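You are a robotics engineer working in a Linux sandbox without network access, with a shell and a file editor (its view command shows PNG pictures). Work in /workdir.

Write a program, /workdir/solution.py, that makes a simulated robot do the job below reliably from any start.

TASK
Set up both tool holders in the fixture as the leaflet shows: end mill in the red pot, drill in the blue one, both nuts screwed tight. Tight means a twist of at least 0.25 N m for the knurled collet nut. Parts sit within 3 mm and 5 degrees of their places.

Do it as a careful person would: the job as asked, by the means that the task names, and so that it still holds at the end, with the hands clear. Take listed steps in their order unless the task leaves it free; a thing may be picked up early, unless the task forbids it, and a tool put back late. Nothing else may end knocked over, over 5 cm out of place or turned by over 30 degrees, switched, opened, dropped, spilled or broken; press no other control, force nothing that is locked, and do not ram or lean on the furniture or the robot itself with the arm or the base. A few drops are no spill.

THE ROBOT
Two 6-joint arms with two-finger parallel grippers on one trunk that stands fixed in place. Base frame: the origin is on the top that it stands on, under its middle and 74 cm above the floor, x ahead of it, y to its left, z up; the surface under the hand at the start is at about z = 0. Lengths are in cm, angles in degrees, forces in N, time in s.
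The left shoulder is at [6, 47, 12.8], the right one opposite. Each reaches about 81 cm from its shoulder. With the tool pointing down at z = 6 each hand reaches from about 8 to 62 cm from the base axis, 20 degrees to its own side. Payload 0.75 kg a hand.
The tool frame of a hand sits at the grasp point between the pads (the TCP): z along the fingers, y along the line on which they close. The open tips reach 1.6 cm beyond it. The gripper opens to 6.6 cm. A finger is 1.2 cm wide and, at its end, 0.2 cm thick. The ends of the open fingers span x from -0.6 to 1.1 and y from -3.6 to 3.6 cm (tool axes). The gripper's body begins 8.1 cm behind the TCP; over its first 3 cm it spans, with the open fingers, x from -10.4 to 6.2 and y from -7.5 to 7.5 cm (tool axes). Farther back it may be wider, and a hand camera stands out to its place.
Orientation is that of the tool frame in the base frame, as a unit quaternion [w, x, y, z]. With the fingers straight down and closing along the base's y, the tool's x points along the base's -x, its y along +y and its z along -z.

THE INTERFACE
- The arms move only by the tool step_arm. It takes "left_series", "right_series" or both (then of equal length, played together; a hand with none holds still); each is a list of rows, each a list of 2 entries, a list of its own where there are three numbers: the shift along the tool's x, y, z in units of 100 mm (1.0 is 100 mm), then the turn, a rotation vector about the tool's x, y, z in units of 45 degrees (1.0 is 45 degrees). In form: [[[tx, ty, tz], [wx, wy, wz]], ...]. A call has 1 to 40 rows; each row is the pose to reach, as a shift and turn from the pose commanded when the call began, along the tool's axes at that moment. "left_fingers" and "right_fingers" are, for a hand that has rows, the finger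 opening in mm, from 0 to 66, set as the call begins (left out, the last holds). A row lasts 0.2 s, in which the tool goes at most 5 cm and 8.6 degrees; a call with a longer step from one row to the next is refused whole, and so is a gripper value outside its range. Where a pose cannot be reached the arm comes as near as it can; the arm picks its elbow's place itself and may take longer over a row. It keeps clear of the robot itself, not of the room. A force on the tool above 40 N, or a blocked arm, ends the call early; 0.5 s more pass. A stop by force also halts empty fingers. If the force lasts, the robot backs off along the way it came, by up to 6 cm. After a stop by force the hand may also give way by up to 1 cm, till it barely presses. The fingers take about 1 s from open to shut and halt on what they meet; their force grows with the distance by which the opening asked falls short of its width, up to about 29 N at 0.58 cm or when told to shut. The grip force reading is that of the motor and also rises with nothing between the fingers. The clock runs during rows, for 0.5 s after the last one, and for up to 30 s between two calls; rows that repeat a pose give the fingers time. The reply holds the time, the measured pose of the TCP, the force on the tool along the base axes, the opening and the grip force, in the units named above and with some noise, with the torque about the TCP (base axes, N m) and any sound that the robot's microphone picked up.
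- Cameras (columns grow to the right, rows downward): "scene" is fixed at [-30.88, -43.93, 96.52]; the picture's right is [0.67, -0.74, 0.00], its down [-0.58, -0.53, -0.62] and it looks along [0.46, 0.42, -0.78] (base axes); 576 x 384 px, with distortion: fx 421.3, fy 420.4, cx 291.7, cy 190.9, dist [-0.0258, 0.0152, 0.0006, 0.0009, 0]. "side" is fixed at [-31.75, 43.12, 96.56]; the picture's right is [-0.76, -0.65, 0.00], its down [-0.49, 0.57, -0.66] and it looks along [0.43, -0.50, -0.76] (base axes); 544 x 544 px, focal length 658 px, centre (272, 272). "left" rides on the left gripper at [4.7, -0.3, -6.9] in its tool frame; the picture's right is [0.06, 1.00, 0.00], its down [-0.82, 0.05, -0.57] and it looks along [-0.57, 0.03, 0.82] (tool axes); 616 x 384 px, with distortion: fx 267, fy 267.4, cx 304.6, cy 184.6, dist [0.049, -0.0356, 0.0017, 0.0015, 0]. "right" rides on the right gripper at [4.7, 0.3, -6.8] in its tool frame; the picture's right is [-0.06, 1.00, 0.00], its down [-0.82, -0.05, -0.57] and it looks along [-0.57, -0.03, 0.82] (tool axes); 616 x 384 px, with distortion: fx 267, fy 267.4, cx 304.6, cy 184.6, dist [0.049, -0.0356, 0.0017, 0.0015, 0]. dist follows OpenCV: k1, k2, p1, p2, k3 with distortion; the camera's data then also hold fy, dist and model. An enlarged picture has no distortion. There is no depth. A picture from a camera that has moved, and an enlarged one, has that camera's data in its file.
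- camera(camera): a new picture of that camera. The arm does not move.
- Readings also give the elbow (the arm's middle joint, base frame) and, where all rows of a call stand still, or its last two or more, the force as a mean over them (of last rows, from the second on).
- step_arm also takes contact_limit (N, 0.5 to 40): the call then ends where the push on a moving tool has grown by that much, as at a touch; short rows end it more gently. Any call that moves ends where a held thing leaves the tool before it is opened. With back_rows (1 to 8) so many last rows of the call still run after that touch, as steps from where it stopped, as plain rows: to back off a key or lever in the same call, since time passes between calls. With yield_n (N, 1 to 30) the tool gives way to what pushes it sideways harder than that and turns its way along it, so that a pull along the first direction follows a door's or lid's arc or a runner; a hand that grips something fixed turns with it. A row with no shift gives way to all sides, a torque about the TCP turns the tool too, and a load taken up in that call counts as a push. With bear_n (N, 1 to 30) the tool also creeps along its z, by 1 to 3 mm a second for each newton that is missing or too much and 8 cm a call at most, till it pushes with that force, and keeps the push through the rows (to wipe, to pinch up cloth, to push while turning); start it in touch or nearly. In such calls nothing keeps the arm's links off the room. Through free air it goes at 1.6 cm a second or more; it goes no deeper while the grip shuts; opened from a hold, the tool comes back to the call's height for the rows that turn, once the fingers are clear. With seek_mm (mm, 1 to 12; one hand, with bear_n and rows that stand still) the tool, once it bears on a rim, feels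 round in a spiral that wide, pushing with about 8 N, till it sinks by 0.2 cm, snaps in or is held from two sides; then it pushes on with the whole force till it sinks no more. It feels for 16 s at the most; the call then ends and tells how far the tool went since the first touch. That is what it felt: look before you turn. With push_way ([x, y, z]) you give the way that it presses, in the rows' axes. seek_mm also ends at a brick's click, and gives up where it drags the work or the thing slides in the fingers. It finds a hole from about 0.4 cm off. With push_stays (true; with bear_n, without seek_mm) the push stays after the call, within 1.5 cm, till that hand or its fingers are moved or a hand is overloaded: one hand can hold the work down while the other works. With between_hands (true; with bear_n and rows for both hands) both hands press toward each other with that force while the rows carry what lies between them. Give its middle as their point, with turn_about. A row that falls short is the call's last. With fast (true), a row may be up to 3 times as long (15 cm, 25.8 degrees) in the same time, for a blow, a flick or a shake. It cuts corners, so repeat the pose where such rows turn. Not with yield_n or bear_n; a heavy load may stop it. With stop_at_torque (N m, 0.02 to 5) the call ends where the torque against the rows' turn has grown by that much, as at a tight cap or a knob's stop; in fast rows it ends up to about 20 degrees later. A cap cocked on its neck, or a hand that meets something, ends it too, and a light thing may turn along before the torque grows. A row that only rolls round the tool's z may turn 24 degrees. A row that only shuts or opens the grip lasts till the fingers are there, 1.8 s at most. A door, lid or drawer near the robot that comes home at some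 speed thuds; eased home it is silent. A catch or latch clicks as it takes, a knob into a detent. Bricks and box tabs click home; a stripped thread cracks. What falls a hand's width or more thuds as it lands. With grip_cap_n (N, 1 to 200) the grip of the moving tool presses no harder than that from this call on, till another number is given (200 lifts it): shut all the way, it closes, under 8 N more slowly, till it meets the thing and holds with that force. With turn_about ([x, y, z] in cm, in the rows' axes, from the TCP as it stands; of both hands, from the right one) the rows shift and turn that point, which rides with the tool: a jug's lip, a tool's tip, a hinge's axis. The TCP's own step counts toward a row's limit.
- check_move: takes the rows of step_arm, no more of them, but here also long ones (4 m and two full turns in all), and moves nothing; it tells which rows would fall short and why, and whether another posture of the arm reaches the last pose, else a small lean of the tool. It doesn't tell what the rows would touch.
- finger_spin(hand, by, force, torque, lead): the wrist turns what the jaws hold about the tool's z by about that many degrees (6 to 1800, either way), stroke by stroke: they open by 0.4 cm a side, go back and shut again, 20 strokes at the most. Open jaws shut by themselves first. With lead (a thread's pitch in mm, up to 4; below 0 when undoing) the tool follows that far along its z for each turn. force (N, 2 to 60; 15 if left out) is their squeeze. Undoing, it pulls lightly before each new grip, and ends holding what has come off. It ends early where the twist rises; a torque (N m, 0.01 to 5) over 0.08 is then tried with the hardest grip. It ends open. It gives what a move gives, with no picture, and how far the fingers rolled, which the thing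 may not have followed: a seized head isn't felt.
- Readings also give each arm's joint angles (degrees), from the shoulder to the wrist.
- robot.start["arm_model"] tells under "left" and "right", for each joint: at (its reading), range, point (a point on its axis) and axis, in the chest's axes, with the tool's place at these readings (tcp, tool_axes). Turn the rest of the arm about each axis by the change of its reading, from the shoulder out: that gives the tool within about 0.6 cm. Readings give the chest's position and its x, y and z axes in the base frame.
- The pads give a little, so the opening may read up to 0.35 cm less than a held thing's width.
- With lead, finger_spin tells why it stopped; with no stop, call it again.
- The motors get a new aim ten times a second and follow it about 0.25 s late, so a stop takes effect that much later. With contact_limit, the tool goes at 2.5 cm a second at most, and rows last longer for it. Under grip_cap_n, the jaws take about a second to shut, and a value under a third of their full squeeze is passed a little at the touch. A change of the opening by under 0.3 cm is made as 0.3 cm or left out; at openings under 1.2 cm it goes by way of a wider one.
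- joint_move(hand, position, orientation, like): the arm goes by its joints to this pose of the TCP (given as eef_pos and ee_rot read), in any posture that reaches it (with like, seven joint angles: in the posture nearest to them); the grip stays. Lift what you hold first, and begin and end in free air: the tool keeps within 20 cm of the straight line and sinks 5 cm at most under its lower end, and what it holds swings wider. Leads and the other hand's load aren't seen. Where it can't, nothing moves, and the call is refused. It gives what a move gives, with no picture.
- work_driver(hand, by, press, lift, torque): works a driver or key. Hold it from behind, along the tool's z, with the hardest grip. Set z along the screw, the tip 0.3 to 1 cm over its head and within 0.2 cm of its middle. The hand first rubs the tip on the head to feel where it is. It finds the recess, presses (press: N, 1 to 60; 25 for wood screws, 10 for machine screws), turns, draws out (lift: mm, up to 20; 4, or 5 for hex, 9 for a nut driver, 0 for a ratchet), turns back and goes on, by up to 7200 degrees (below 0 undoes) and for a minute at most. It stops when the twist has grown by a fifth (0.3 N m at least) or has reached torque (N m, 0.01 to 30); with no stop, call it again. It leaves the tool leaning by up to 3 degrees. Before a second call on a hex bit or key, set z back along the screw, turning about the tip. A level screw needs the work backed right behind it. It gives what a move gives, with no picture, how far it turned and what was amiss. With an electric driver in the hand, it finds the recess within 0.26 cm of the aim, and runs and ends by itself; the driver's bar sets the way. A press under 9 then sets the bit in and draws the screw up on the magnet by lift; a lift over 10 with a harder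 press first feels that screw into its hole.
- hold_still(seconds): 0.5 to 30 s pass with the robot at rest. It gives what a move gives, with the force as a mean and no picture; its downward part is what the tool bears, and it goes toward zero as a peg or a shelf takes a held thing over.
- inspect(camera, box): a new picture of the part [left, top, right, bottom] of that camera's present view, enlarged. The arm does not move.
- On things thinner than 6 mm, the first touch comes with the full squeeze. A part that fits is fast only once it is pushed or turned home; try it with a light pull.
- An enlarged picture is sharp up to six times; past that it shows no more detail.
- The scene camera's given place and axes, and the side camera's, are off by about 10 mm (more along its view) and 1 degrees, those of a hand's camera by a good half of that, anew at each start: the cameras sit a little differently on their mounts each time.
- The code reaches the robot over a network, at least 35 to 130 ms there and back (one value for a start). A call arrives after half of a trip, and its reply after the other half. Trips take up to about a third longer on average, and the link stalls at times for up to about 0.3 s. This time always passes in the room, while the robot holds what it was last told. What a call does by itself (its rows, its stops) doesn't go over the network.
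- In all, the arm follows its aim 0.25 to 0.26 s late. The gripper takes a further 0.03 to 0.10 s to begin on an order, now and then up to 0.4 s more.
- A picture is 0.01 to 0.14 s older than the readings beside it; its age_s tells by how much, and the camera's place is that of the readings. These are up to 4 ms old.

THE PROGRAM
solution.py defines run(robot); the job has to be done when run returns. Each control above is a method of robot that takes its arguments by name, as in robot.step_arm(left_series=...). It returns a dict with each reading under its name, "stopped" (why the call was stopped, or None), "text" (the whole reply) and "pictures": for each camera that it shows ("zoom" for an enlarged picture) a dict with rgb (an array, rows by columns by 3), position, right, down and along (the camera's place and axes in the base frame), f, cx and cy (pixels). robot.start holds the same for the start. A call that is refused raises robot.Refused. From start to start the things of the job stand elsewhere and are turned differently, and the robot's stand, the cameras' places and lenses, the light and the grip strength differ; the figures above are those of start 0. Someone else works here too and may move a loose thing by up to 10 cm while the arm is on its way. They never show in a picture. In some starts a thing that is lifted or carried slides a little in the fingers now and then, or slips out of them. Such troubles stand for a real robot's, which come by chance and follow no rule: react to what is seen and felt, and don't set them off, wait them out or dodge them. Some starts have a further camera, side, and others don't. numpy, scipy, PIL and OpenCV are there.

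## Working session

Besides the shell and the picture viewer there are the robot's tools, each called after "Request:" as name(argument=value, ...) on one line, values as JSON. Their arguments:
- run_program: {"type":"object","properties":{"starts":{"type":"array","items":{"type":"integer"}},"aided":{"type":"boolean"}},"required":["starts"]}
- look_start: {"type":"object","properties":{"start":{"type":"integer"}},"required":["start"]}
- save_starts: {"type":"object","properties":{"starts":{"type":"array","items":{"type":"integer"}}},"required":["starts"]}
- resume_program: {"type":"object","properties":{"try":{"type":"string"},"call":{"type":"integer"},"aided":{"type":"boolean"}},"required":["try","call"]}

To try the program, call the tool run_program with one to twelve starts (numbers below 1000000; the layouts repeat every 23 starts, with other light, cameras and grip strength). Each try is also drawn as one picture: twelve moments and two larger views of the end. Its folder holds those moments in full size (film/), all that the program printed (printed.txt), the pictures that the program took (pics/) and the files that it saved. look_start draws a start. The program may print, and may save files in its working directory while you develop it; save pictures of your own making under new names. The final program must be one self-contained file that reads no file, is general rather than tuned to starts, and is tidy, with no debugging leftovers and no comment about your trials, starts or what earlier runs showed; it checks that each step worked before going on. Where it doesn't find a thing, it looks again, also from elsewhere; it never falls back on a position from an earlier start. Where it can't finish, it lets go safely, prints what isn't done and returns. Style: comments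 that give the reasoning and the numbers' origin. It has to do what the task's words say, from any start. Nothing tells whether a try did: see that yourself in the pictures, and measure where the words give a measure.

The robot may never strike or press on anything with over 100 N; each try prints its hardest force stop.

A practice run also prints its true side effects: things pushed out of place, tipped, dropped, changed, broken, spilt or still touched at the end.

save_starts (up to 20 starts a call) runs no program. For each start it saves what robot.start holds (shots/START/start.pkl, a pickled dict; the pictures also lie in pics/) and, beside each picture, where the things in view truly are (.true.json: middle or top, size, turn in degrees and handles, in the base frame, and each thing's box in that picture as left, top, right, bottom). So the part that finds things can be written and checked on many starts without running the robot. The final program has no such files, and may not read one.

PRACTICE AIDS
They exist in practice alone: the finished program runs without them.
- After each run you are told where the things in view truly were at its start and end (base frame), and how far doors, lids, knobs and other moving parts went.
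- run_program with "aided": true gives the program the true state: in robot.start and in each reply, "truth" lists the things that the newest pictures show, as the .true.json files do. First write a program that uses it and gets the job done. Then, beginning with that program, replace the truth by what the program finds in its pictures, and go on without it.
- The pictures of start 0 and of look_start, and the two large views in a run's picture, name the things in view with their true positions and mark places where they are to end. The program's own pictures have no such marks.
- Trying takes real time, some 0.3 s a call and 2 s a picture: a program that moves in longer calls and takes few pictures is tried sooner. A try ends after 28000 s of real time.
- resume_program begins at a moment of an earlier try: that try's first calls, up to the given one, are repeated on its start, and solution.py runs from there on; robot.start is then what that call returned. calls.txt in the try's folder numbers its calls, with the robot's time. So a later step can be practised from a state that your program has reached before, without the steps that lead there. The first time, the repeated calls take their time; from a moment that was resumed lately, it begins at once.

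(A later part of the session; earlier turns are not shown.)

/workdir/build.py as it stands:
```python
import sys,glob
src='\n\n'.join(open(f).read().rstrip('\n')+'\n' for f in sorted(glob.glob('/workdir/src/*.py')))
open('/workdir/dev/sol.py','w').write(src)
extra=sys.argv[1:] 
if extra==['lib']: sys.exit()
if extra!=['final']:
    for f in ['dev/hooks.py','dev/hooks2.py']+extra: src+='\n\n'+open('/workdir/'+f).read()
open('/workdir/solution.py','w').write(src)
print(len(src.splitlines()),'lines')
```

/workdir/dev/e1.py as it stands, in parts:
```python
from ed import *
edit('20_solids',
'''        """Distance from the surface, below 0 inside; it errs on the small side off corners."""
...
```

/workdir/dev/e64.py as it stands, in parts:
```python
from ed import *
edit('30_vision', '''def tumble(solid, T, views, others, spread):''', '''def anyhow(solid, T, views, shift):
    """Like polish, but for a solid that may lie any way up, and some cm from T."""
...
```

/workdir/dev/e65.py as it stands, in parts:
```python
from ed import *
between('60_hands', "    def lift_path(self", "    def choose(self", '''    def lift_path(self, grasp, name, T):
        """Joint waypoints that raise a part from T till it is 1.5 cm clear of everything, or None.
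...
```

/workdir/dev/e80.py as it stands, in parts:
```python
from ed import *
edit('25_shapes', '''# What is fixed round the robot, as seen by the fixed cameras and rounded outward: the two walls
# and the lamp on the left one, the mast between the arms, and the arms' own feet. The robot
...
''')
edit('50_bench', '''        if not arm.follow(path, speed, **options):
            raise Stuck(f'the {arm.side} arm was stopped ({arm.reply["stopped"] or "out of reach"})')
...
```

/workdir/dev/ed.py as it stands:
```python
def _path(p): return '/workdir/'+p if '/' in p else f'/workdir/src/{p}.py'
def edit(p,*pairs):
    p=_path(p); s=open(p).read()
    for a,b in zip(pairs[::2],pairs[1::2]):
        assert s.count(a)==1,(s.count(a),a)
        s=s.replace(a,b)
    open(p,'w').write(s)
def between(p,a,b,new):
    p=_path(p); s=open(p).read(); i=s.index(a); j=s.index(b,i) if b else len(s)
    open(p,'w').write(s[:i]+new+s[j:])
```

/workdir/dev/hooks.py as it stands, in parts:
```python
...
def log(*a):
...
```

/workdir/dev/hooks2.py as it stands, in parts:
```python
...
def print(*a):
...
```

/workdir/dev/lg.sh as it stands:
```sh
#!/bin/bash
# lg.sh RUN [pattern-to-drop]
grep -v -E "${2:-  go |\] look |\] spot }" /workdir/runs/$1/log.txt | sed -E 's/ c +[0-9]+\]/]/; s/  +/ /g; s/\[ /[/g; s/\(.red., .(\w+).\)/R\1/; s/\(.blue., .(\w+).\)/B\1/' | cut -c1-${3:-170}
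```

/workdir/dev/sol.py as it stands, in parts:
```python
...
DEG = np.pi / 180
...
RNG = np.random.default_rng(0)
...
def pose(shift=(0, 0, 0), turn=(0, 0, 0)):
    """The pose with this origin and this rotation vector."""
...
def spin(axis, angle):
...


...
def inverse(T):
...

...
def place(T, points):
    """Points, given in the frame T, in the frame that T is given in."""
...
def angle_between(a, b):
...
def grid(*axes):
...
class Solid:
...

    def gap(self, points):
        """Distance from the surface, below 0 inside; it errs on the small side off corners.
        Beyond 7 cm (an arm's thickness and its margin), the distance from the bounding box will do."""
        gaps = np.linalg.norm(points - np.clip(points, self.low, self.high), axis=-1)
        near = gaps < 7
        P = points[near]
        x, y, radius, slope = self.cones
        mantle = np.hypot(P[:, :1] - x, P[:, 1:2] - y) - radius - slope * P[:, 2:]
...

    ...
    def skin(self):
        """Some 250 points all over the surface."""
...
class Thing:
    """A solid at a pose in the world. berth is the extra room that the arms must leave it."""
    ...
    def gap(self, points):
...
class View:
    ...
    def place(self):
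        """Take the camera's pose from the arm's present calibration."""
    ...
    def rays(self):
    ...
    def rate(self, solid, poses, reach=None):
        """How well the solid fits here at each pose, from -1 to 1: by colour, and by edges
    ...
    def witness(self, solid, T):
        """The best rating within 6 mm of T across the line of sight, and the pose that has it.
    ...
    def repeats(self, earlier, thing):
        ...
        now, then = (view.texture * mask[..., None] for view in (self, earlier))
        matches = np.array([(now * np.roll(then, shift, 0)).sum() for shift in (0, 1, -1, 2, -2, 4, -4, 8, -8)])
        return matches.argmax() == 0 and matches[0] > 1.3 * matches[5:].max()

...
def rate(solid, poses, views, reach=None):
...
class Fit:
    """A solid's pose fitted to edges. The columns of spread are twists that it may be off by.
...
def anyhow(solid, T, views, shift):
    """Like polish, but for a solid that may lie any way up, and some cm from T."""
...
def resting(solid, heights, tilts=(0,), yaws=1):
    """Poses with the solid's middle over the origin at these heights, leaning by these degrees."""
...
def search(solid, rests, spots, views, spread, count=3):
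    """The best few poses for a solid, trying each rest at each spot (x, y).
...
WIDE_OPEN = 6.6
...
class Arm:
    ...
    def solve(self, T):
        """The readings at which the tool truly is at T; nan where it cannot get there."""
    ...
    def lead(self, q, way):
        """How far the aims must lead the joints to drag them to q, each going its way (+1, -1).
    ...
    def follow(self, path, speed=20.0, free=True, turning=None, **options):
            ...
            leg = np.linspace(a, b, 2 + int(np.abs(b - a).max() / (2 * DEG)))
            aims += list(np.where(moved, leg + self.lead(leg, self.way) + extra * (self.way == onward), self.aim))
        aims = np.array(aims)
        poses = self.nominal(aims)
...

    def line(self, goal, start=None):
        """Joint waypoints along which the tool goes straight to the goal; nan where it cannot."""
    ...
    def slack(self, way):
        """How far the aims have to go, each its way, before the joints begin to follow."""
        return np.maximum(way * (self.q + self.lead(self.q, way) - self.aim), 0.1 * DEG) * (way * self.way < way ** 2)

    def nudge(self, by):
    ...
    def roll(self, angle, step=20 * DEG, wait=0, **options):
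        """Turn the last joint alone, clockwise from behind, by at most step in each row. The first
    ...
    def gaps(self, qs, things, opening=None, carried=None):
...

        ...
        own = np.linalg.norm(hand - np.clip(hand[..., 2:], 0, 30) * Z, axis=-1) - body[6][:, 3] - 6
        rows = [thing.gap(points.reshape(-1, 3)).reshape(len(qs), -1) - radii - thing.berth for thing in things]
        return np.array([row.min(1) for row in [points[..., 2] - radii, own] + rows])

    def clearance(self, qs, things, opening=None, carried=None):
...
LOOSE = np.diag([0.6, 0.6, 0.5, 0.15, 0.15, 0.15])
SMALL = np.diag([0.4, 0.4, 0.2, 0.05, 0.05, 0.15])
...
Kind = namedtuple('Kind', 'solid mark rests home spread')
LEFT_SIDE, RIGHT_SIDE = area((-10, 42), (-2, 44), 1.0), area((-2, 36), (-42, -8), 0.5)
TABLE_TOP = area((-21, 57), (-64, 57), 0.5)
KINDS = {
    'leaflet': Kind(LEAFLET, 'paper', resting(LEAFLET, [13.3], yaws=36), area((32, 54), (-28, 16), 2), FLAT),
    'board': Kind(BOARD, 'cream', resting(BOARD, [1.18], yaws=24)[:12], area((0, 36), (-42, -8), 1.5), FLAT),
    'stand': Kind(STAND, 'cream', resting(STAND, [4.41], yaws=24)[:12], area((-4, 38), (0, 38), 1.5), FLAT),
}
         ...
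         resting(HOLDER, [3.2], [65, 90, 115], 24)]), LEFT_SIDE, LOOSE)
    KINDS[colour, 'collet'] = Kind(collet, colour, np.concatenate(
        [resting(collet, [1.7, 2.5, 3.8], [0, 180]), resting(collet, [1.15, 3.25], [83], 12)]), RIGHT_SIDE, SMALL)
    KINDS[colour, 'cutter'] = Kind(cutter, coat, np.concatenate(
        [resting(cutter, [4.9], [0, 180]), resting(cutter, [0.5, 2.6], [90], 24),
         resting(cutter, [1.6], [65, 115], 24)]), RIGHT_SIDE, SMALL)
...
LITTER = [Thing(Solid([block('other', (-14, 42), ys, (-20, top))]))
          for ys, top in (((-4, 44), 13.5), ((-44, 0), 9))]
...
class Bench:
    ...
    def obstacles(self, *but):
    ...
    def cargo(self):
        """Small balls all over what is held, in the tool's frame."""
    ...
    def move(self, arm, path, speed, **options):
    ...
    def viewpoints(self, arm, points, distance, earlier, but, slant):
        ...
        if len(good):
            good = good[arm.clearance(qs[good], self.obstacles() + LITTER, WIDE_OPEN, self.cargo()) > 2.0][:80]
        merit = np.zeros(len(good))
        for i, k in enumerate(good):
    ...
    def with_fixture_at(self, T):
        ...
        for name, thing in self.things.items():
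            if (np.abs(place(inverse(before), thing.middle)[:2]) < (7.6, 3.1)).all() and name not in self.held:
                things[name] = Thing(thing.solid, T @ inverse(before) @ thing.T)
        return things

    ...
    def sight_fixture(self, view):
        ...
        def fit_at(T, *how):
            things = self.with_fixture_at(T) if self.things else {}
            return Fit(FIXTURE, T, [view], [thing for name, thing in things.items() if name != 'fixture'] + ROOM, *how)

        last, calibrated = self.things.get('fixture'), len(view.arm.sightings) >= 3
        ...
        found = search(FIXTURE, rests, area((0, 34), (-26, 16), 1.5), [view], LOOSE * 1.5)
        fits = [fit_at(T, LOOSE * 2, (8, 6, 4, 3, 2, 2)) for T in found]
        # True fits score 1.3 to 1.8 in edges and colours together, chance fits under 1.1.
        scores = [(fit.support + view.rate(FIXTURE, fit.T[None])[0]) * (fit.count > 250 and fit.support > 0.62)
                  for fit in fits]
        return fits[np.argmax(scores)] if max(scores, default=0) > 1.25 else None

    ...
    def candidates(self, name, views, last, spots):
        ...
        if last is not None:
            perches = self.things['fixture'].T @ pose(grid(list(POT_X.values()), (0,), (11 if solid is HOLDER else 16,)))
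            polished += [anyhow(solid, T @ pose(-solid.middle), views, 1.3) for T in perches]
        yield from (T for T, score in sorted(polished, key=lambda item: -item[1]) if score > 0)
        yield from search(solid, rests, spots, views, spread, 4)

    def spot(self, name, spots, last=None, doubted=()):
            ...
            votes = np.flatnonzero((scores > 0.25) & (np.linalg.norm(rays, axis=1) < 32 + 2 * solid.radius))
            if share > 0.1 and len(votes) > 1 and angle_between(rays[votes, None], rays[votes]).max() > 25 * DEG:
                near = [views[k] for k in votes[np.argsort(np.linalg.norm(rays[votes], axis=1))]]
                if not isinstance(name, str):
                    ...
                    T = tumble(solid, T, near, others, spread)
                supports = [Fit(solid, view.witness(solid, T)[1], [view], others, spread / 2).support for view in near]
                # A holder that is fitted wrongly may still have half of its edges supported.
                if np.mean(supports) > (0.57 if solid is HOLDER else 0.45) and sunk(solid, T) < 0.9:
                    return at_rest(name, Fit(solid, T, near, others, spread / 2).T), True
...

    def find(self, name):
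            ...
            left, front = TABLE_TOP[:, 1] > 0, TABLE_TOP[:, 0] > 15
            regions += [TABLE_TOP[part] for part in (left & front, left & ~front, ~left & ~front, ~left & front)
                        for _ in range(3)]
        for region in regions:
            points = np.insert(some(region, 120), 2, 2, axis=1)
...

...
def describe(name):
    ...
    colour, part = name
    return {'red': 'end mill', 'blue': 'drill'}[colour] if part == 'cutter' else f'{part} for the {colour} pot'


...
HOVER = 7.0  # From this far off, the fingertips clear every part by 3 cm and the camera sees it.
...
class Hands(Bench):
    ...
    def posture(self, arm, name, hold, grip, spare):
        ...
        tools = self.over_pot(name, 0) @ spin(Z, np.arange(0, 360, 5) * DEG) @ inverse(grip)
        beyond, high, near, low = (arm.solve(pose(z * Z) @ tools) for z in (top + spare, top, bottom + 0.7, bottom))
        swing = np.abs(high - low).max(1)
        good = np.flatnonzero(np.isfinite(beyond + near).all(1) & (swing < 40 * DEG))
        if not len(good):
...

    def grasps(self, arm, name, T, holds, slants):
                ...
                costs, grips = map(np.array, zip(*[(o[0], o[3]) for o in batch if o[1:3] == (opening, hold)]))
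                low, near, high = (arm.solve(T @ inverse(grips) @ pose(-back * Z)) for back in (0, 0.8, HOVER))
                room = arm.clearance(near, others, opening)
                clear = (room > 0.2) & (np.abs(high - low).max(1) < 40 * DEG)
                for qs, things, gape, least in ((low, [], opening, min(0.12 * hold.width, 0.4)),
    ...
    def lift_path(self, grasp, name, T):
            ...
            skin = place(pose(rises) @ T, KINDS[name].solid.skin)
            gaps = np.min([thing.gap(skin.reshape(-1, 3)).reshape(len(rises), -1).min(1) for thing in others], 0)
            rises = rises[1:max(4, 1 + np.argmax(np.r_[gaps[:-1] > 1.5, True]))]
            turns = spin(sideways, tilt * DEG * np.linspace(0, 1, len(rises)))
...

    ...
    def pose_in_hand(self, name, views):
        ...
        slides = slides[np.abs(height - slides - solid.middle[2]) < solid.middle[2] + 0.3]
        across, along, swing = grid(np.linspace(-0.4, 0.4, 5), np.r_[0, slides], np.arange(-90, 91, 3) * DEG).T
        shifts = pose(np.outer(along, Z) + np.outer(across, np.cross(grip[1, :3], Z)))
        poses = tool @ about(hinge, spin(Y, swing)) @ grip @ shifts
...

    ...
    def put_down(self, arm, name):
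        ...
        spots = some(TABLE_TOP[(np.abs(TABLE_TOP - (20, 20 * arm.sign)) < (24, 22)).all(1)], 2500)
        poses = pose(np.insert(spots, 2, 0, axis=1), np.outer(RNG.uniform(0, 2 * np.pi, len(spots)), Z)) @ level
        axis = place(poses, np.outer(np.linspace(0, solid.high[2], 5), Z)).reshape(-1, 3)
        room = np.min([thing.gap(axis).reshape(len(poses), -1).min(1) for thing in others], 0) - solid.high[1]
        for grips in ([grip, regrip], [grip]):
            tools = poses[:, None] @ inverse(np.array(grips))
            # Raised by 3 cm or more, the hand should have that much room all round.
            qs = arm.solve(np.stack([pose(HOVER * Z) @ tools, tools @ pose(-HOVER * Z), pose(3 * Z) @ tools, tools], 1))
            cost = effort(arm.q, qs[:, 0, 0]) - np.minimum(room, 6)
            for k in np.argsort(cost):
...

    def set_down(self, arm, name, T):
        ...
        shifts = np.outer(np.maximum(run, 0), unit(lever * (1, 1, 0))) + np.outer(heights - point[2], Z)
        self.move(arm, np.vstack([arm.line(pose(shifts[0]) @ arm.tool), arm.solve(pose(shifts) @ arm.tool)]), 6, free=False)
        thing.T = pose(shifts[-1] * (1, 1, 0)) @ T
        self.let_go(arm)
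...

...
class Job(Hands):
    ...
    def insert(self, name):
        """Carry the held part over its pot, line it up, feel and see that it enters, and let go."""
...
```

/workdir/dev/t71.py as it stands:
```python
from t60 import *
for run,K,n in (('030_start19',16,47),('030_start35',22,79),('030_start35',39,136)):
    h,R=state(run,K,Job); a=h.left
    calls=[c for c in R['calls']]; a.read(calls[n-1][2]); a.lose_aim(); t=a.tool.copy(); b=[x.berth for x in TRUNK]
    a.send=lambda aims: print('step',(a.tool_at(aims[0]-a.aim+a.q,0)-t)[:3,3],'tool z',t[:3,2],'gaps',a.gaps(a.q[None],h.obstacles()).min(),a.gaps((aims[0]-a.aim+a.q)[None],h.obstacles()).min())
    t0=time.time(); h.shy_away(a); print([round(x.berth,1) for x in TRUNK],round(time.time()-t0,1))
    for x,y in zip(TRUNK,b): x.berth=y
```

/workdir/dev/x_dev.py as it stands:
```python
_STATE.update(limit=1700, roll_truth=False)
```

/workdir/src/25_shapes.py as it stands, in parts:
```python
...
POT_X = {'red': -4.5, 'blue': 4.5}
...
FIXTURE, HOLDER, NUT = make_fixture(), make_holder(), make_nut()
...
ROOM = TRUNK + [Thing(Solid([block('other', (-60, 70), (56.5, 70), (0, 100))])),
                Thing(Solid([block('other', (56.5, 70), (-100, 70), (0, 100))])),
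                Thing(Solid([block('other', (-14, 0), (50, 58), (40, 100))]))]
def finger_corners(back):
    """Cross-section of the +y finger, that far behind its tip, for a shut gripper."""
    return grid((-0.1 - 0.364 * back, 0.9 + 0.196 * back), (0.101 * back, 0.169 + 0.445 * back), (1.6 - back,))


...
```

```bash
cd /workdir/dev && cat > e81.py <<'E'
from ed import *
edit('25_shapes', '''    return grid((-0.1 - 0.364 * back, 0.9 + 0.196 * back), (0.101 * back, 0.169 + 0.445 * back), (1.6 - back,))
''', '''    xs, ys = (-0.1 - 0.364 * back, 0.9 + 0.196 * back), (0.101 * back, 0.169 + 0.445 * back)
    return grid(xs, ys, (1.6 - back,))
''')
edit('30_vision', '''        matches = np.array([(now * np.roll(then, shift, 0)).sum() for shift in (0, 1, -1, 2, -2, 4, -4, 8, -8)])
''', '''        shifts = (0, 1, -1, 2, -2, 4, -4, 8, -8)
        matches = np.array([(now * np.roll(then, shift, 0)).sum() for shift in shifts])
''')
edit('40_arm', '''            aims += list(np.where(moved, leg + self.lead(leg, self.way) + extra * (self.way == onward), self.aim))
''', '''            leads = self.lead(leg, self.way) + extra * (self.way == onward)
            aims += list(np.where(moved, leg + leads, self.aim))
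''', '''        return np.maximum(way * (self.q + self.lead(self.q, way) - self.aim), 0.1 * DEG) * (way * self.way < way ** 2)
''', '''        lacking = way * (self.q + self.lead(self.q, way) - self.aim)
        return np.maximum(lacking, 0.1 * DEG) * ((way != 0) & (way != self.way))
''', '''        rows = [thing.gap(points.reshape(-1, 3)).reshape(len(qs), -1) - radii - thing.berth for thing in things]
''', '''        rows = [thing.gap(points) - radii - thing.berth for thing in things]
''')
edit('20_solids', '''    def gap(self, points):
        return self.solid.gap(place(inverse(self.T), points))
''', '''    def gap(self, points):
        return self.solid.gap(place(inverse(self.T), points))
''')
edit('50_bench', '''    KINDS[colour, 'collet'] = Kind(collet, colour, np.concatenate(
        [resting(collet, [1.7, 2.5, 3.8], [0, 180]), resting(collet, [1.15, 3.25], [83], 12)]), RIGHT_SIDE, SMALL)
''', '''    KINDS[colour, 'collet'] = Kind(collet, colour, np.concatenate(
        [resting(collet, [1.7, 2.5, 3.8], [0, 180]),
         resting(collet, [1.15, 3.25], [83], 12)]), RIGHT_SIDE, SMALL)
''', '''            good = good[arm.clearance(qs[good], self.obstacles() + LITTER, WIDE_OPEN, self.cargo()) > 2.0][:80]
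''', '''            room = arm.clearance(qs[good], self.obstacles() + LITTER, WIDE_OPEN, self.cargo())
            good = good[room > 2.0][:80]
''', '''            if (np.abs(place(inverse(before), thing.middle)[:2]) < (7.6, 3.1)).all() and name not in self.held:
''', '''            over_pots = (np.abs(place(inverse(before), thing.middle)[:2]) < (7.6, 3.1)).all()
            if over_pots and name not in self.held:
''', '''            return Fit(FIXTURE, T, [view], [thing for name, thing in things.items() if name != 'fixture'] + ROOM, *how)
''', '''            others = [thing for name, thing in things.items() if name != 'fixture']
            return Fit(FIXTURE, T, [view], others + ROOM, *how)
''', '''        fits = [fit_at(T, LOOSE * 2, (8, 6, 4, 3, 2, 2)) for T in found]
        # True fits score 1.3 to 1.8 in edges and colours together, chance fits under 1.1.
        scores = [(fit.support + view.rate(FIXTURE, fit.T[None])[0]) * (fit.count > 250 and fit.support > 0.62)
                  for fit in fits]
''', '''        fits = [fit_at(T, LOOSE * 2, (8, 6, 4, 3, 2, 2)) for T in found]
        fits = [fit for fit in fits if fit.count > 250 and fit.support > 0.62]
        # True fits score 1.3 to 1.8 in edges and colours together, chance fits under 1.1.
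        scores = [fit.support + view.rate(FIXTURE, fit.T[None])[0] for fit in fits]
''', '''            perches = self.things['fixture'].T @ pose(grid(list(POT_X.values()), (0,), (11 if solid is HOLDER else 16,)))
            polished += [anyhow(solid, T @ pose(-solid.middle), views, 1.3) for T in perches]
''', '''            perches = grid(list(POT_X.values()), (0,), (11 if solid is HOLDER else 16,)) - solid.middle
            polished += [anyhow(solid, T, views, 1.3) for T in self.things['fixture'].T @ pose(perches)]
''', '''            if share > 0.1 and len(votes) > 1 and angle_between(rays[votes, None], rays[votes]).max() > 25 * DEG:
''', '''            if share > 0.1 and angle_between(rays[votes, None], rays[votes]).max(initial=0) > 25 * DEG:
''', '''                supports = [Fit(solid, view.witness(solid, T)[1], [view], others, spread / 2).support for view in near]
''', '''                supports = [Fit(solid, view.witness(solid, T)[1], [view], others, spread / 2).support
                            for view in near]
''', '''            regions += [TABLE_TOP[part] for part in (left & front, left & ~front, ~left & ~front, ~left & front)
                        for _ in range(3)]
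''', '''            for quarter in (left & front, left & ~front, ~left & ~front, ~left & front):
                regions += [TABLE_TOP[quarter]] * 3
''', '''    return {'red': 'end mill', 'blue': 'drill'}[colour] if part == 'cutter' else f'{part} for the {colour} pot'
''', '''    if part == 'cutter':
        return {'red': 'end mill', 'blue': 'drill'}[colour]
    return f'{part} for the {colour} pot'
''')
edit('60_hands', '''        beyond, high, near, low = (arm.solve(pose(z * Z) @ tools) for z in (top + spare, top, bottom + 0.7, bottom))
''', '''        beyond, high, near, low = (arm.solve(pose(z * Z) @ tools)
                                   for z in (top + spare, top, bottom + 0.7, bottom))
''', '''                low, near, high = (arm.solve(T @ inverse(grips) @ pose(-back * Z)) for back in (0, 0.8, HOVER))
''', '''                low, near, high = (arm.solve(T @ inverse(grips) @ pose(-back * Z))
                                   for back in (0, 0.8, HOVER))
''', '''            gaps = np.min([thing.gap(skin.reshape(-1, 3)).reshape(len(rises), -1).min(1) for thing in others], 0)
''', '''            gaps = np.min([thing.gap(skin).min(1) for thing in others], 0)
''', '''        across, along, swing = grid(np.linspace(-0.4, 0.4, 5), np.r_[0, slides], np.arange(-90, 91, 3) * DEG).T
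''', '''        swings = np.arange(-90, 91, 3) * DEG
        across, along, swing = grid(np.linspace(-0.4, 0.4, 5), np.r_[0, slides], swings).T
''', '''        poses = pose(np.insert(spots, 2, 0, axis=1), np.outer(RNG.uniform(0, 2 * np.pi, len(spots)), Z)) @ level
        axis = place(poses, np.outer(np.linspace(0, solid.high[2], 5), Z)).reshape(-1, 3)
        room = np.min([thing.gap(axis).reshape(len(poses), -1).min(1) for thing in others], 0) - solid.high[1]
''', '''        poses = pose(np.insert(spots, 2, 0, axis=1)) @ spin(Z, RNG.uniform(0, 2 * np.pi, len(spots))) @ level
        axis = place(poses, np.outer(np.linspace(0, solid.high[2], 5), Z))
        room = np.min([thing.gap(axis).min(1) for thing in others], 0) - solid.high[1]
''', '''            qs = arm.solve(np.stack([pose(HOVER * Z) @ tools, tools @ pose(-HOVER * Z), pose(3 * Z) @ tools, tools], 1))
''', '''            stops = [pose(HOVER * Z) @ tools, tools @ pose(-HOVER * Z), pose(3 * Z) @ tools, tools]
            qs = arm.solve(np.stack(stops, 1))
''', '''        self.move(arm, np.vstack([arm.line(pose(shifts[0]) @ arm.tool), arm.solve(pose(shifts) @ arm.tool)]), 6, free=False)
''', '''        tools = pose(shifts) @ arm.tool
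        self.move(arm, np.vstack([arm.line(tools[0]), arm.solve(tools)]), 6, free=False)
''')
E
python3 e81.py && cd .. && awk 'length>110' src/*.py; python3 build.py lib && cd dev && python3 - <<'E'
from util import *
rng=np.random.default_rng(0)
t=Thing(FIXTURE,pose((3,4,0),(0,0,.4))); P=rng.normal(size=(7,50,3))*6
print(np.abs(t.gap(P)-t.gap(P.reshape(-1,3)).reshape(7,50)).max())
for w in (-1,0,1):
    for s in (-1,0,1): assert (w*s<w**2)==((w!=0)&(w!=s))
E
python3 t71.py; timeout 300 python3 t65.py
```

```text
0.0
step [-0.49  1.44  1.98] tool z [ 0.57 -0.29 -0.77] gaps -0.30000000000000004 0.8878768707656443
[np.float64(1.3), 1.1, 0.0, 0.0, 2.0, 1.5, 0.0, 2.0, 1.5] 0.4
step [0.4  1.66 1.83] tool z [ 0.17 -0.49 -0.86] gaps -0.2999999999999998 1.2819220883540412
[np.float64(1.8), 1.1, 0.0, 0.0, 2.0, 1.5, 0.0, 2.0, 1.5] 0.3
step [-0.35 -2.39  0.64] tool z [ 0.43  0.02 -0.9 ] gaps -0.2999999999999998 1.6899783475681058
[0.9, 1.1, 0.0, 0.0, np.float64(2.9), 1.5, 0.0, 2.0, 1.5] 0.3
029_start12 ('blue', 'cutter') [None, ('right', (1.0, 0.8, 0.15, 4.0, 0.35, False), 2.8, -100)] 2.2s
029_start14 ('blue', 'collet') [None, ('right', (1.0, 2.4, 0.5, 3.0, 0.35, False), 4.4, -180)] 3.3s
029_start15 ('blue', 'holder') [None, ('left', (10.3, 3.2, 0.8, 6.0, 0.35, False), 4.4, -60)] 4.7s
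029_start16 ('blue', 'collet') [None, None] 6.2s
True (array([12.84,  1.  , 15.64]), np.float64(47.61817378592932))
True (array([12.84,  1.  , 15.64]), np.float64(47.72246049592956))
True (array([12.84,  1.  , 15.64]), np.float64(47.681196718492146))
(Hold(height=2.75, width=2.53, depth=0.5, cost=0.0, aside=0.35, endwise=False), 50)
```

```bash
cd /workdir && python3 build.py dev/x_dev.py
```

```text
2479 lines
```

Request:
run_program(starts=[23,25,29,30,32,33], aided=true)

```text
start 23: the program ran to its end; ended at 920 s after 399 calls; force stops 0; side effects: none; picture: runs/031_start23/film.png
truly, at the start (base frame, cm): tightening fixture middle [18.3, -9.0, 5.0], turned 0.0 degrees; tool holder middle [20.2, 17.2, 2.3], turned -130.0 degrees; red collet middle [9.7, -24.7, 2.5], turned -82.0 degrees; end mill middle [22.6, -23.0, 4.9], turned -82.0 degrees; tool holder middle [20.3, 23.8, 1.9], turned -6.0 degrees; blue collet middle [10.6, -31.6, 2.5], turned -82.0 degrees; twist drill middle [23.5, -29.9, 4.9], turned -82.0 degrees; knurled collet nut middle [16.2, -23.8, 3.3], turned -82.0 degrees; knurled collet nut middle [17.2, -30.8, 3.3], turned -82.0 degrees; collet board middle [16.3, -27.3, 1.2], turned -82.0 degrees
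truly, at the end (base frame, cm): tightening fixture middle [18.3, -9.0, 5.0], turned 0.0 degrees; tool holder middle [22.7, -9.0, 8.4], turned -1.0 degrees; red collet middle [13.7, -9.0, 14.3], turned -90.0 degrees; end mill middle [13.7, -9.0, 15.5], turned -84.0 degrees; tool holder middle [13.7, -9.0, 8.4], turned 179.0 degrees; blue collet middle [22.7, -9.0, 14.3], turned -92.0 degrees; twist drill middle [22.7, -9.0, 15.5], turned -54.0 degrees; knurled collet nut middle [13.7, -9.0, 15.0], turned -93.0 degrees; knurled collet nut middle [22.7, -9.0, 15.0], turned -81.0 degrees; collet board middle [16.3, -27.3, 1.2], turned -82.0 degrees; tool set leaflet middle [44.6, -7.1, 13.3], turned -89.0 degrees
Both tool holders are set up.

start 25: the program ran to its end; ended at 938 s after 435 calls; force stops 0; side effects: none; picture: runs/031_start25/film.png
truly, at the start (base frame, cm): tightening fixture middle [13.0, -4.0, 5.0], turned -90.0 degrees; tool holder middle [9.0, 10.9, 2.3], turned 99.0 degrees; red collet middle [12.2, -22.9, 2.5], turned -93.0 degrees; end mill middle [25.1, -23.5, 4.9], turned -93.0 degrees; tool holder middle [26.7, 18.2, 2.1], turned 98.0 degrees; blue collet middle [11.8, -29.9, 2.5], turned -93.0 degrees; twist drill middle [24.8, -30.5, 4.9], turned -93.0 degrees; knurled collet nut middle [18.8, -23.2, 3.3], turned -93.0 degrees; knurled collet nut middle [18.4, -30.2, 3.3], turned -93.0 degrees; collet board middle [18.2, -26.7, 1.2], turned -93.0 degrees
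truly, at the end (base frame, cm): tightening fixture middle [13.1, -4.4, 5.0], turned -91.0 degrees; tool holder middle [13.0, -8.9, 8.4], turned -92.0 degrees; red collet middle [13.2, 0.2, 14.3], turned -92.0 degrees; end mill middle [13.2, 0.2, 15.5], turned -68.0 degrees; tool holder middle [13.2, 0.2, 8.4], turned -92.0 degrees; blue collet middle [13.0, -8.9, 14.3], turned -132.0 degrees; twist drill middle [13.0, -8.9, 15.5], turned -55.0 degrees; knurled collet nut middle [13.2, 0.2, 15.0], turned -90.0 degrees; knurled collet nut middle [13.0, -8.9, 15.0], turned -86.0 degrees; collet board middle [18.2, -26.7, 1.2], turned -93.0 degrees; tool set leaflet middle [42.4, -8.0, 13.3], turned -81.0 degrees
Both tool holders are set up.

start 29: the program ran to its end; ended at 934 s after 417 calls; force stops 0; side effects: none; picture: runs/031_start29/film.png
truly, at the start (base frame, cm): tightening fixture middle [15.5, -6.8, 5.0], turned -90.0 degrees; tool holder middle [10.1, 13.9, 3.1], turned -69.0 degrees; red collet middle [12.8, -22.6, 2.5], turned -86.0 degrees; end mill middle [25.7, -21.7, 4.9], turned -86.0 degrees; tool holder middle [29.2, 13.2, 2.3], turned 1.0 degrees; blue collet middle [13.2, -29.5, 2.5], turned -86.0 degrees; twist drill middle [26.2, -28.7, 4.9], turned -86.0 degrees; knurled collet nut middle [19.4, -22.1, 3.3], turned -86.0 degrees; knurled collet nut middle [19.8, -29.1, 3.3], turned -86.0 degrees; collet board middle [19.2, -25.6, 1.2], turned -86.0 degrees; tool set leaflet middle [42.7, -8.5, 13.3], turned -88.0 degrees
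truly, at the end (base frame, cm): tightening fixture middle [15.5, -6.8, 5.0], turned -90.0 degrees; tool holder middle [15.5, -2.2, 8.4], turned 89.0 degrees; red collet middle [15.5, -2.2, 14.3], turned -28.0 degrees; end mill middle [15.5, -2.2, 15.5], turned -64.0 degrees; tool holder middle [15.5, -11.3, 8.4], turned -91.0 degrees; blue collet middle [15.5, -11.3, 14.3], turned -80.0 degrees; twist drill middle [15.5, -11.3, 15.5], turned -63.0 degrees; knurled collet nut middle [15.5, -2.2, 15.0], turned -59.0 degrees; knurled collet nut middle [15.5, -11.3, 15.0], turned -66.0 degrees; collet board middle [19.2, -25.6, 1.2], turned -86.0 degrees; tool set leaflet middle [42.8, -8.5, 13.3], turned -88.0 degrees
Both tool holders are set up.

start 30: the program ran to its end; ended at 922 s after 395 calls; force stops 0; side effects: none; picture: runs/031_start30/film.png
truly, at the start (base frame, cm): tightening fixture middle [13.0, -4.0, 5.0], turned -90.0 degrees; tool holder middle [-3.6, 24.7, 2.1], turned -121.0 degrees; red collet middle [9.3, -20.3, 2.5], turned -89.0 degrees; end mill middle [22.3, -20.0, 4.9], turned -89.0 degrees; tool holder middle [25.3, 12.3, 6.5], turned -65.0 degrees; blue collet middle [12.2, -33.0, 1.7], turned -157.0 degrees; twist drill middle [22.5, -27.0, 4.9], turned -89.0 degrees; knurled collet nut middle [15.9, -20.1, 3.3], turned -89.0 degrees; knurled collet nut middle [16.1, -27.1, 3.3], turned -89.0 degrees; collet board middle [15.6, -23.6, 1.2], turned -89.0 degrees; tool set leaflet middle [41.3, -0.6, 13.3], turned -92.0 degrees; taper stand middle [16.3, 14.3, 4.3], turned -95.0 degrees
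truly, at the end (base frame, cm): tightening fixture middle [13.0, -4.0, 5.0], turned -90.0 degrees; tool holder middle [13.0, -8.5, 8.4], turned -91.0 degrees; red collet middle [13.0, 0.5, 14.3], turned -138.0 degrees; end mill middle [13.0, 0.6, 15.5], turned -65.0 degrees; tool holder middle [13.0, 0.5, 8.4], turned -91.0 degrees; blue collet middle [13.0, -8.6, 14.3], turned 0.0 degrees; twist drill middle [13.0, -8.6, 15.5], turned -46.0 degrees; knurled collet nut middle [13.0, 0.5, 15.0], turned 43.0 degrees; knurled collet nut middle [13.0, -8.5, 15.0], turned -80.0 degrees; collet board middle [15.6, -23.6, 1.2], turned -89.0 degrees
Both tool holders are set up.

start 32: the program ran to its end; ended at 1022 s after 459 calls; force stops 0; side effects: none; picture: runs/031_start32/film.png
truly, at the start (base frame, cm): tightening fixture middle [13.0, -4.0, 5.0], turned -90.0 degrees; tool holder middle [14.0, 12.9, 3.4], turned 156.0 degrees; red collet middle [6.5, -27.7, 1.7], turned -136.0 degrees; end mill middle [24.8, -23.7, 4.9], turned -97.0 degrees; tool holder middle [28.4, 35.6, 2.3], turned -94.0 degrees; blue collet middle [11.0, -29.0, 2.5], turned -97.0 degrees; twist drill middle [23.9, -30.6, 4.9], turned -97.0 degrees; knurled collet nut middle [18.4, -22.9, 3.3], turned -97.0 degrees; knurled collet nut middle [17.5, -29.8, 3.3], turned -97.0 degrees; collet board middle [17.6, -26.3, 1.2], turned -97.0 degrees; tool set leaflet middle [41.5, -12.6, 13.3], turned -85.0 degrees; taper stand middle [21.0, 16.4, 4.3], turned -89.0 degrees
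truly, at the end (base frame, cm): tightening fixture middle [13.0, -4.0, 5.0], turned -90.0 degrees; tool holder middle [12.9, -8.5, 8.4], turned -92.0 degrees; red collet middle [13.0, 0.5, 14.3], turned -148.0 degrees; end mill middle [13.0, 0.5, 15.5], turned -60.0 degrees; tool holder middle [13.0, 0.5, 8.4], turned -92.0 degrees; blue collet middle [12.9, -8.5, 14.3], turned -120.0 degrees; twist drill middle [12.9, -8.5, 15.5], turned -62.0 degrees; knurled collet nut middle [12.9, -8.5, 15.0], turned -97.0 degrees; knurled collet nut middle [13.0, 0.5, 15.0], turned -89.0 degrees; tool set leaflet middle [41.5, -12.6, 13.3], turned -85.0 degrees; collet board middle [17.6, -26.3, 1.2], turned -97.0 degrees; taper stand middle [21.0, 16.4, 4.3], turned -89.0 degrees
Both tool holders are set up.

start 33: the program ran to its end; ended at 974 s after 448 calls; force stops 0; side effects: none; picture: runs/031_start33/film.png
truly, at the start (base frame, cm): tightening fixture middle [18.3, -3.6, 5.0], turned 14.0 degrees; tool holder middle [16.5, 11.3, 3.1], turned -144.0 degrees; red collet middle [11.2, -18.1, 2.5], turned -111.0 degrees; end mill middle [23.3, -22.8, 4.9], turned -111.0 degrees; tool holder middle [24.9, 9.9, 2.5], turned 139.0 degrees; blue collet middle [8.7, -24.6, 2.5], turned -111.0 degrees; twist drill middle [20.8, -29.3, 4.9], turned -111.0 degrees; knurled collet nut middle [17.4, -20.5, 3.3], turned -111.0 degrees; knurled collet nut middle [14.8, -27.0, 3.3], turned -111.0 degrees; collet board middle [15.7, -23.6, 1.2], turned -111.0 degrees; tool set leaflet middle [43.4, -1.9, 13.3], turned -83.0 degrees
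truly, at the end (base frame, cm): tightening fixture middle [18.3, -3.6, 5.0], turned 14.0 degrees; tool holder middle [22.6, -2.5, 8.4], turned 13.0 degrees; red collet middle [13.9, -4.7, 14.3], turned -114.0 degrees; end mill middle [13.9, -4.7, 15.5], turned -89.0 degrees; tool holder middle [13.9, -4.7, 8.4], turned -167.0 degrees; blue collet middle [22.6, -2.5, 14.3], turned -129.0 degrees; twist drill middle [22.6, -2.5, 15.5], turned -96.0 degrees; knurled collet nut middle [22.6, -2.5, 15.0], turned 18.0 degrees; knurled collet nut middle [13.9, -4.7, 15.0], turned -87.0 degrees; collet board middle [15.7, -23.6, 1.2], turned -111.0 degrees
Both tool holders are set up.
```

```bash
cd /workdir; for r in 23 25 29 30 32 33; do echo "=== $r"; bash dev/lg.sh 031_start$r "  go |nudge|\] look |\] spot " 150 | grep -E "PRINT|put_down|shift_fix|!!|inspect.*False" | grep -v "heard: click" | cut -c1-150; python3 - <<E
import re
tw=[];out=[]
for l in open('/workdir/runs/031_start$r/log.txt'):
    m=re.search(r'roll 1 twist (\S+)',l)
    if m: tw.append(float(m.group(1)))
    elif tw and ' go ' not in l and 'roll' not in l: out.append((len(tw),tw[-4:])); tw=[]
print(out)
E
done
```

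```text
=== 23
[240 592.1] !! step_arm stopped in row 11 (right hand): the torque grew by the amount asked; the commanded pose is now the measured one []
[345 838.2] !! step_arm stopped in row 15 (right hand): the torque grew by the amount asked; the commanded pose is now the measured one []
[399 920.5] PRINT Both tool holders are set up.
[(45, [0.38, 0.39, 0.39, 0.36]), (45, [0.31, 0.09, 0.12, 0.1])]
=== 25
[39 131.1] PRINT the fingers did not get down to the holder for the blue pot
[129 319.1] PRINT the collet for the blue pot has not gone in straight
[138 334.6] put_down Bcollet [26. -12. 0.] tilt 0.1
[138 334.6] PRINT the collet for the blue pot cannot be held over its pot like that
[173 395.1] PRINT the fixture is not to be seen where it was
[226 479.3] PRINT the fixture is not to be seen where it was
[254 525.9] PRINT the fixture is not to be seen where it was
[309 678.4] !! step_arm stopped in row 10 (right hand): the torque grew by the amount asked; the commanded pose is now the measured one []
[349 740.6] PRINT the fixture is not to be seen where it was
[400 884.1] !! step_arm stopped in row 11 (right hand): the torque grew by the amount asked; the commanded pose is now the measured one []
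[435 937.7] PRINT Both tool holders are set up.
[(24, [0.43, 0.47, 0.51, 0.55]), (26, [0.39, 0.44, 0.53, 0.53])]
=== 29
[277 652.7] !! step_arm stopped in row 10 (right hand): the torque grew by the amount asked; the commanded pose is now the measured one []
[361 848.7] !! step_arm stopped in row 11 (right hand): the torque grew by the amount asked; the commanded pose is now the measured one []
[417 934.1] PRINT Both tool holders are set up.
[(19, [0.44, 0.47, 0.46, 0.52]), (44, [0.15, 0.34, 0.59, 0.69])]
=== 30
[90 277.6] !! step_arm stopped in row 7 (left hand): the held thing left the tool; the commanded pose is now the measured one []
[90 277.6] PRINT the left arm was stopped (stopped in row 7 (left hand): the held thing left the tool; the commanded pose is now the measured one)
[98 294.2] PRINT the holder for the red pot did not go in
[102 303.6] !! step_arm stopped in row 6 (left hand): the held thing left the tool; the commanded pose is now the measured one []
[102 303.6] PRINT the left arm was stopped (stopped in row 6 (left hand): the held thing left the tool; the commanded pose is now the measured one)
[105 306.8] PRINT the holder for the red pot slipped out of the fingers
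[297 702.1] !! step_arm stopped in row 13 (right hand): the torque grew by the amount asked; the commanded pose is now the measured one []
[372 883.2] !! step_arm stopped in row 11 (right hand): the torque grew by the amount asked; the commanded pose is now the measured one []
[395 922.1] PRINT Both tool holders are set up.
[(18, [0.45, 0.47, 0.46, 0.54]), (14, [0.45, 0.48, 0.5, 0.49])]
=== 32
[45 193.6] put_down Bholder [-3.66 14.3 2.3 ] tilt 90.0
[105 321.5] put_down Rholder [45. 41.18 2.3 ] tilt 90.0
[302 718.9] !! step_arm stopped in row 11 (right hand): the torque grew by the amount asked; the commanded pose is now the measured one []
[405 941.2] !! step_arm stopped in row 15 (right hand): the torque grew by the amount asked; the commanded pose is now the measured one []
[459 1022.1] PRINT Both tool holders are set up.
[(45, [0.31, 0.3, 0.32, 0.19]), (45, [0.18, 0.21, 0.18, 0.21])]
=== 33
[76 223.5] !! step_arm stopped in row 9 (left hand): the held thing left the tool; the commanded pose is now the measured one []
[76 223.5] PRINT the left arm was stopped (stopped in row 9 (left hand): the held thing left the tool; the commanded pose is now the measured one)
[79 226.6] PRINT the holder for the blue pot slipped out of the fingers
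[99 273.1] put_down Bholder [36.09 37.24 2.3 ] tilt 90.0
[292 666.3] !! step_arm stopped in row 11 (right hand): the torque grew by the amount asked; the commanded pose is now the measured one []
[393 891.0] !! step_arm stopped in row 9 (right hand): the torque grew by the amount asked; the commanded pose is now the measured one []
[448 974.3] PRINT Both tool holders are set up.
[(25, [0.44, 0.49, 0.49, 0.52]), (45, [0.25, 0.3, 0.32, 0.35])]
```

View /workdir/runs/031_start25/film.png

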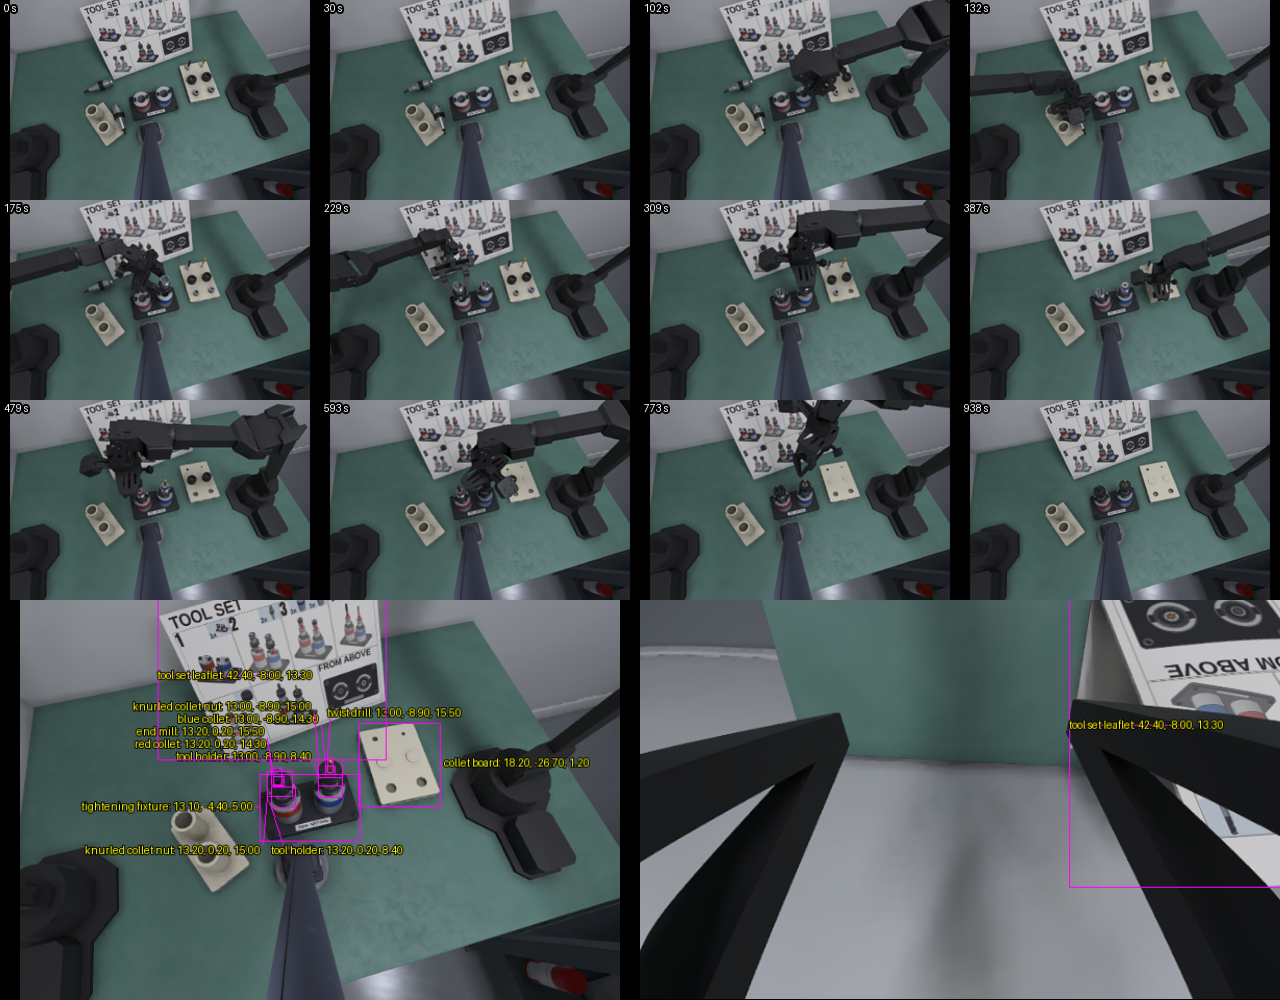

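```bash
cd /workdir && cat > dev/tw.py <<'E'
import re,sys
for r in sys.argv[1:]:
    tw=[];lag=[];w=[]
    for l in open(f'/workdir/runs/{r}/log.txt'):
        m=re.search(r'roll 1 twist (\S+) lag (\S+) .* w (\S+) (\S+)',l)
        if m: tw.append(float(m.group(1))); lag.append(float(m.group(2))); w.append((m.group(3),m.group(4)))
        elif tw and ' go ' not in l and 'roll' not in l:
            print(r,len(tw),'grip',w[0],w[-1]); print('  tw ',' '.join('%d'%round(100*t) for t in tw)); print('  lag',' '.join('%d'%round(10*t) for t in lag)); tw=[];lag=[];w=[]
E
python3 dev/tw.py 031_start23 031_start32 031_start33 031_start29 031_start30; grep -E "roll|fingers" runs/031_start32/log.txt | awk -F'[][ ]+' '$2>=296 && $2<=308' | cut -c1-170
```

```text
031_start23 45 grip ('4.15', '22.8') ('4.13', '22.7')
  tw  2 17 19 26 21 24 22 27 22 17 17 18 16 14 14 12 2 2 7 21 25 26 29 35 34 33 41 44 42 44 44 43 43 44 43 45 45 44 40 39 36 38 39 39 36
  lag 4 9 13 12 16 14 12 12 13 11 14 10 13 8 8 8 3 7 10 11 14 13 14 15 17 20 19 20 22 24 23 21 23 20 22 20 21 22 22 21 20 23 18 23 19
031_start23 45 grip ('4.15', '23.1') ('4.05', '20.8')
  tw  13 7 18 17 20 18 25 22 16 14 15 1 9 9 10 10 10 19 22 23 23 32 44 39 38 44 41 50 47 39 42 46 46 44 35 39 39 35 37 34 32 31 9 12 10
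  lag 15 12 17 19 19 17 22 19 16 16 21 10 15 15 12 15 12 17 21 19 18 23 23 23 22 27 26 30 28 22 23 27 26 26 27 25 25 25 23 23 23 24 16 15 13
031_start32 45 grip ('4.1', '19.7') ('3.96', '16.8')
  tw  20 27 30 30 33 36 38 39 39 34 32 34 27 31 14 13 11 9 19 20 25 20 28 23 30 27 31 32 30 39 34 25 27 38 18 13 15 33 33 25 25 31 30 32 19
  lag 14 15 17 19 21 19 21 19 17 20 17 19 16 21 9 15 10 12 14 14 15 16 19 18 19 17 21 21 20 20 20 14 15 20 12 11 12 14 17 13 15 19 18 18 13
031_start32 45 grip ('4.14', '20.0') ('3.92', '19.1')
  tw  7 7 12 21 20 20 19 10 16 3 4 5 7 6 11 20 26 26 32 33 33 35 32 36 41 38 38 35 28 32 19 34 32 34 27 32 7 15 15 16 12 18 21 18 21
  lag 12 10 13 17 14 16 19 13 15 12 13 8 10 10 15 18 16 18 20 20 21 24 24 21 26 21 27 26 20 24 16 24 20 22 22 23 14 13 15 17 13 15 14 17 17
031_start33 25 grip ('4.15', '21.8') ('4.01', '19.3')
  tw  6 14 26 24 31 22 26 21 19 12 14 16 18 16 18 32 28 33 31 42 42 44 49 49 52
  lag 12 13 16 20 22 20 21 18 18 13 14 16 15 15 16 22 22 26 23 25 23 25 29 25 31
031_start33 45 grip ('4.15', '22.1') ('3.98', '17.9')
  tw  9 8 25 22 13 20 7 11 21 29 21 34 21 27 34 33 42 41 37 43 44 50 41 47 44 46 45 48 48 43 38 37 47 37 16 15 24 26 30 21 20 25 30 32 35
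  lag 6 7 10 15 10 12 10 7 12 16 14 16 15 17 15 20 19 20 21 23 20 25 23 19 22 20 21 24 20 21 20 19 19 17 9 11 13 10 13 7 11 13 16 17 16
031_start29 19 grip ('4.02', '23.1') ('4.02', '22.6')
  tw  7 9 16 21 22 27 24 28 29 32 33 34 35 34 43 44 47 46 52
  lag 11 9 15 15 18 17 17 17 17 19 23 21 20 23 23 24 27 26 27
031_start29 44 grip ('4.08', '22.9') ('3.89', '18.6')
  tw  4 10 22 32 30 32 35 39 39 40 46 48 46 48 43 47 50 44 43 44 45 38 41 38 15 18 19 25 20 26 25 26 34 31 33 40 41 37 38 42 15 34 59 69
  lag 20 16 21 28 26 28 27 31 32 32 31 36 35 35 31 32 32 32 30 31 31 31 30 31 19 21 22 24 22 24 26 26 24 28 29 30 30 31 30 31 21 29 35 40
031_start30 18 grip ('4.06', '21.3') ('4.03', '20.1')
  tw  1 0 5 6 14 24 23 23 26 28 31 36 36 42 45 47 46 54
  lag 11 14 14 13 17 20 20 20 21 23 25 24 24 25 26 29 27 30
031_start30 14 grip ('4.03', '21.2') ('4.03', '21.2')
  tw  4 3 16 25 26 28 35 32 38 39 45 48 50 49
  lag 9 9 14 18 19 20 19 22 22 22 24 26 25 27
[296  694.7 c  162] roll 234 twist 0.04 lag 0.4 tcp [12.94 -8.33 16.06] roll 114.0 w 4.16 13.3 F [-0. -2. -0.] 
[297  699.1 c  162] roll -234 twist -0.05 lag -0.2 tcp [12.92 -8.34 16.04] roll -119.4 w 5.56 0.0 F [-0.  2.  2.] 
[298  701.2 c  162] fingers [ 0 14] -> 4.09 11.8 z 16.04
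[299  710.0 c  162] roll 234 twist 0.04 lag 0.5 tcp [12.95 -8.33 16.01] roll 113.9 w 4.03 11.5 F [-0.  0. -0.] 
[300  714.4 c  162] roll -234 twist -0.02 lag -0.1 tcp [12.96 -8.35 16.02] roll -119.4 w 5.54 0.0 F [0. 1. 0.] 
[301  715.8 c  162] fingers [ 0 14] -> 4.1 12.4 z 16.03
[302  718.9 c  162] roll 234 twist -0.04 lag 0.0 tcp [12.99 -8.32 16.03] roll -65.6 w 4.07 12.4 F [1. 0. 0.] 
[303  721.5 c  163] roll -54 twist -0.03 lag 0.4 tcp [12.99 -8.33 16.01] roll -120.4 w 5.56 0.0 F [ 0.  0. -0.] 
[304  723.0 c  163] fingers [  0 200] -> 4.1 19.7 z 16.01
[305  724.6 c  163] roll 1 twist 0.20 lag 1.4 tcp [12.99 -8.33 16.01] roll -120.4 w 4.1 19.7 F [ 0.  0. -0.] 
[306  726.0 c  163] roll 1 twist 0.27 lag 1.5 tcp [12.99 -8.33 16.02] roll -119.5 w 4.1 19.4 F [ 0. -0.  0.] 
[307  727.4 c  163] roll 1 twist 0.30 lag 1.7 tcp [12.99 -8.33 16.01] roll -118.7 w 4.1 19.6 F [ 1. -0.  0.] 
[308  728.7 c  163] roll 1 twist 0.30 lag 1.9 tcp [12.99 -8.33 16.02] roll -117.9 w 4.1 19.8 F [ 0. -0.  1.] 
```

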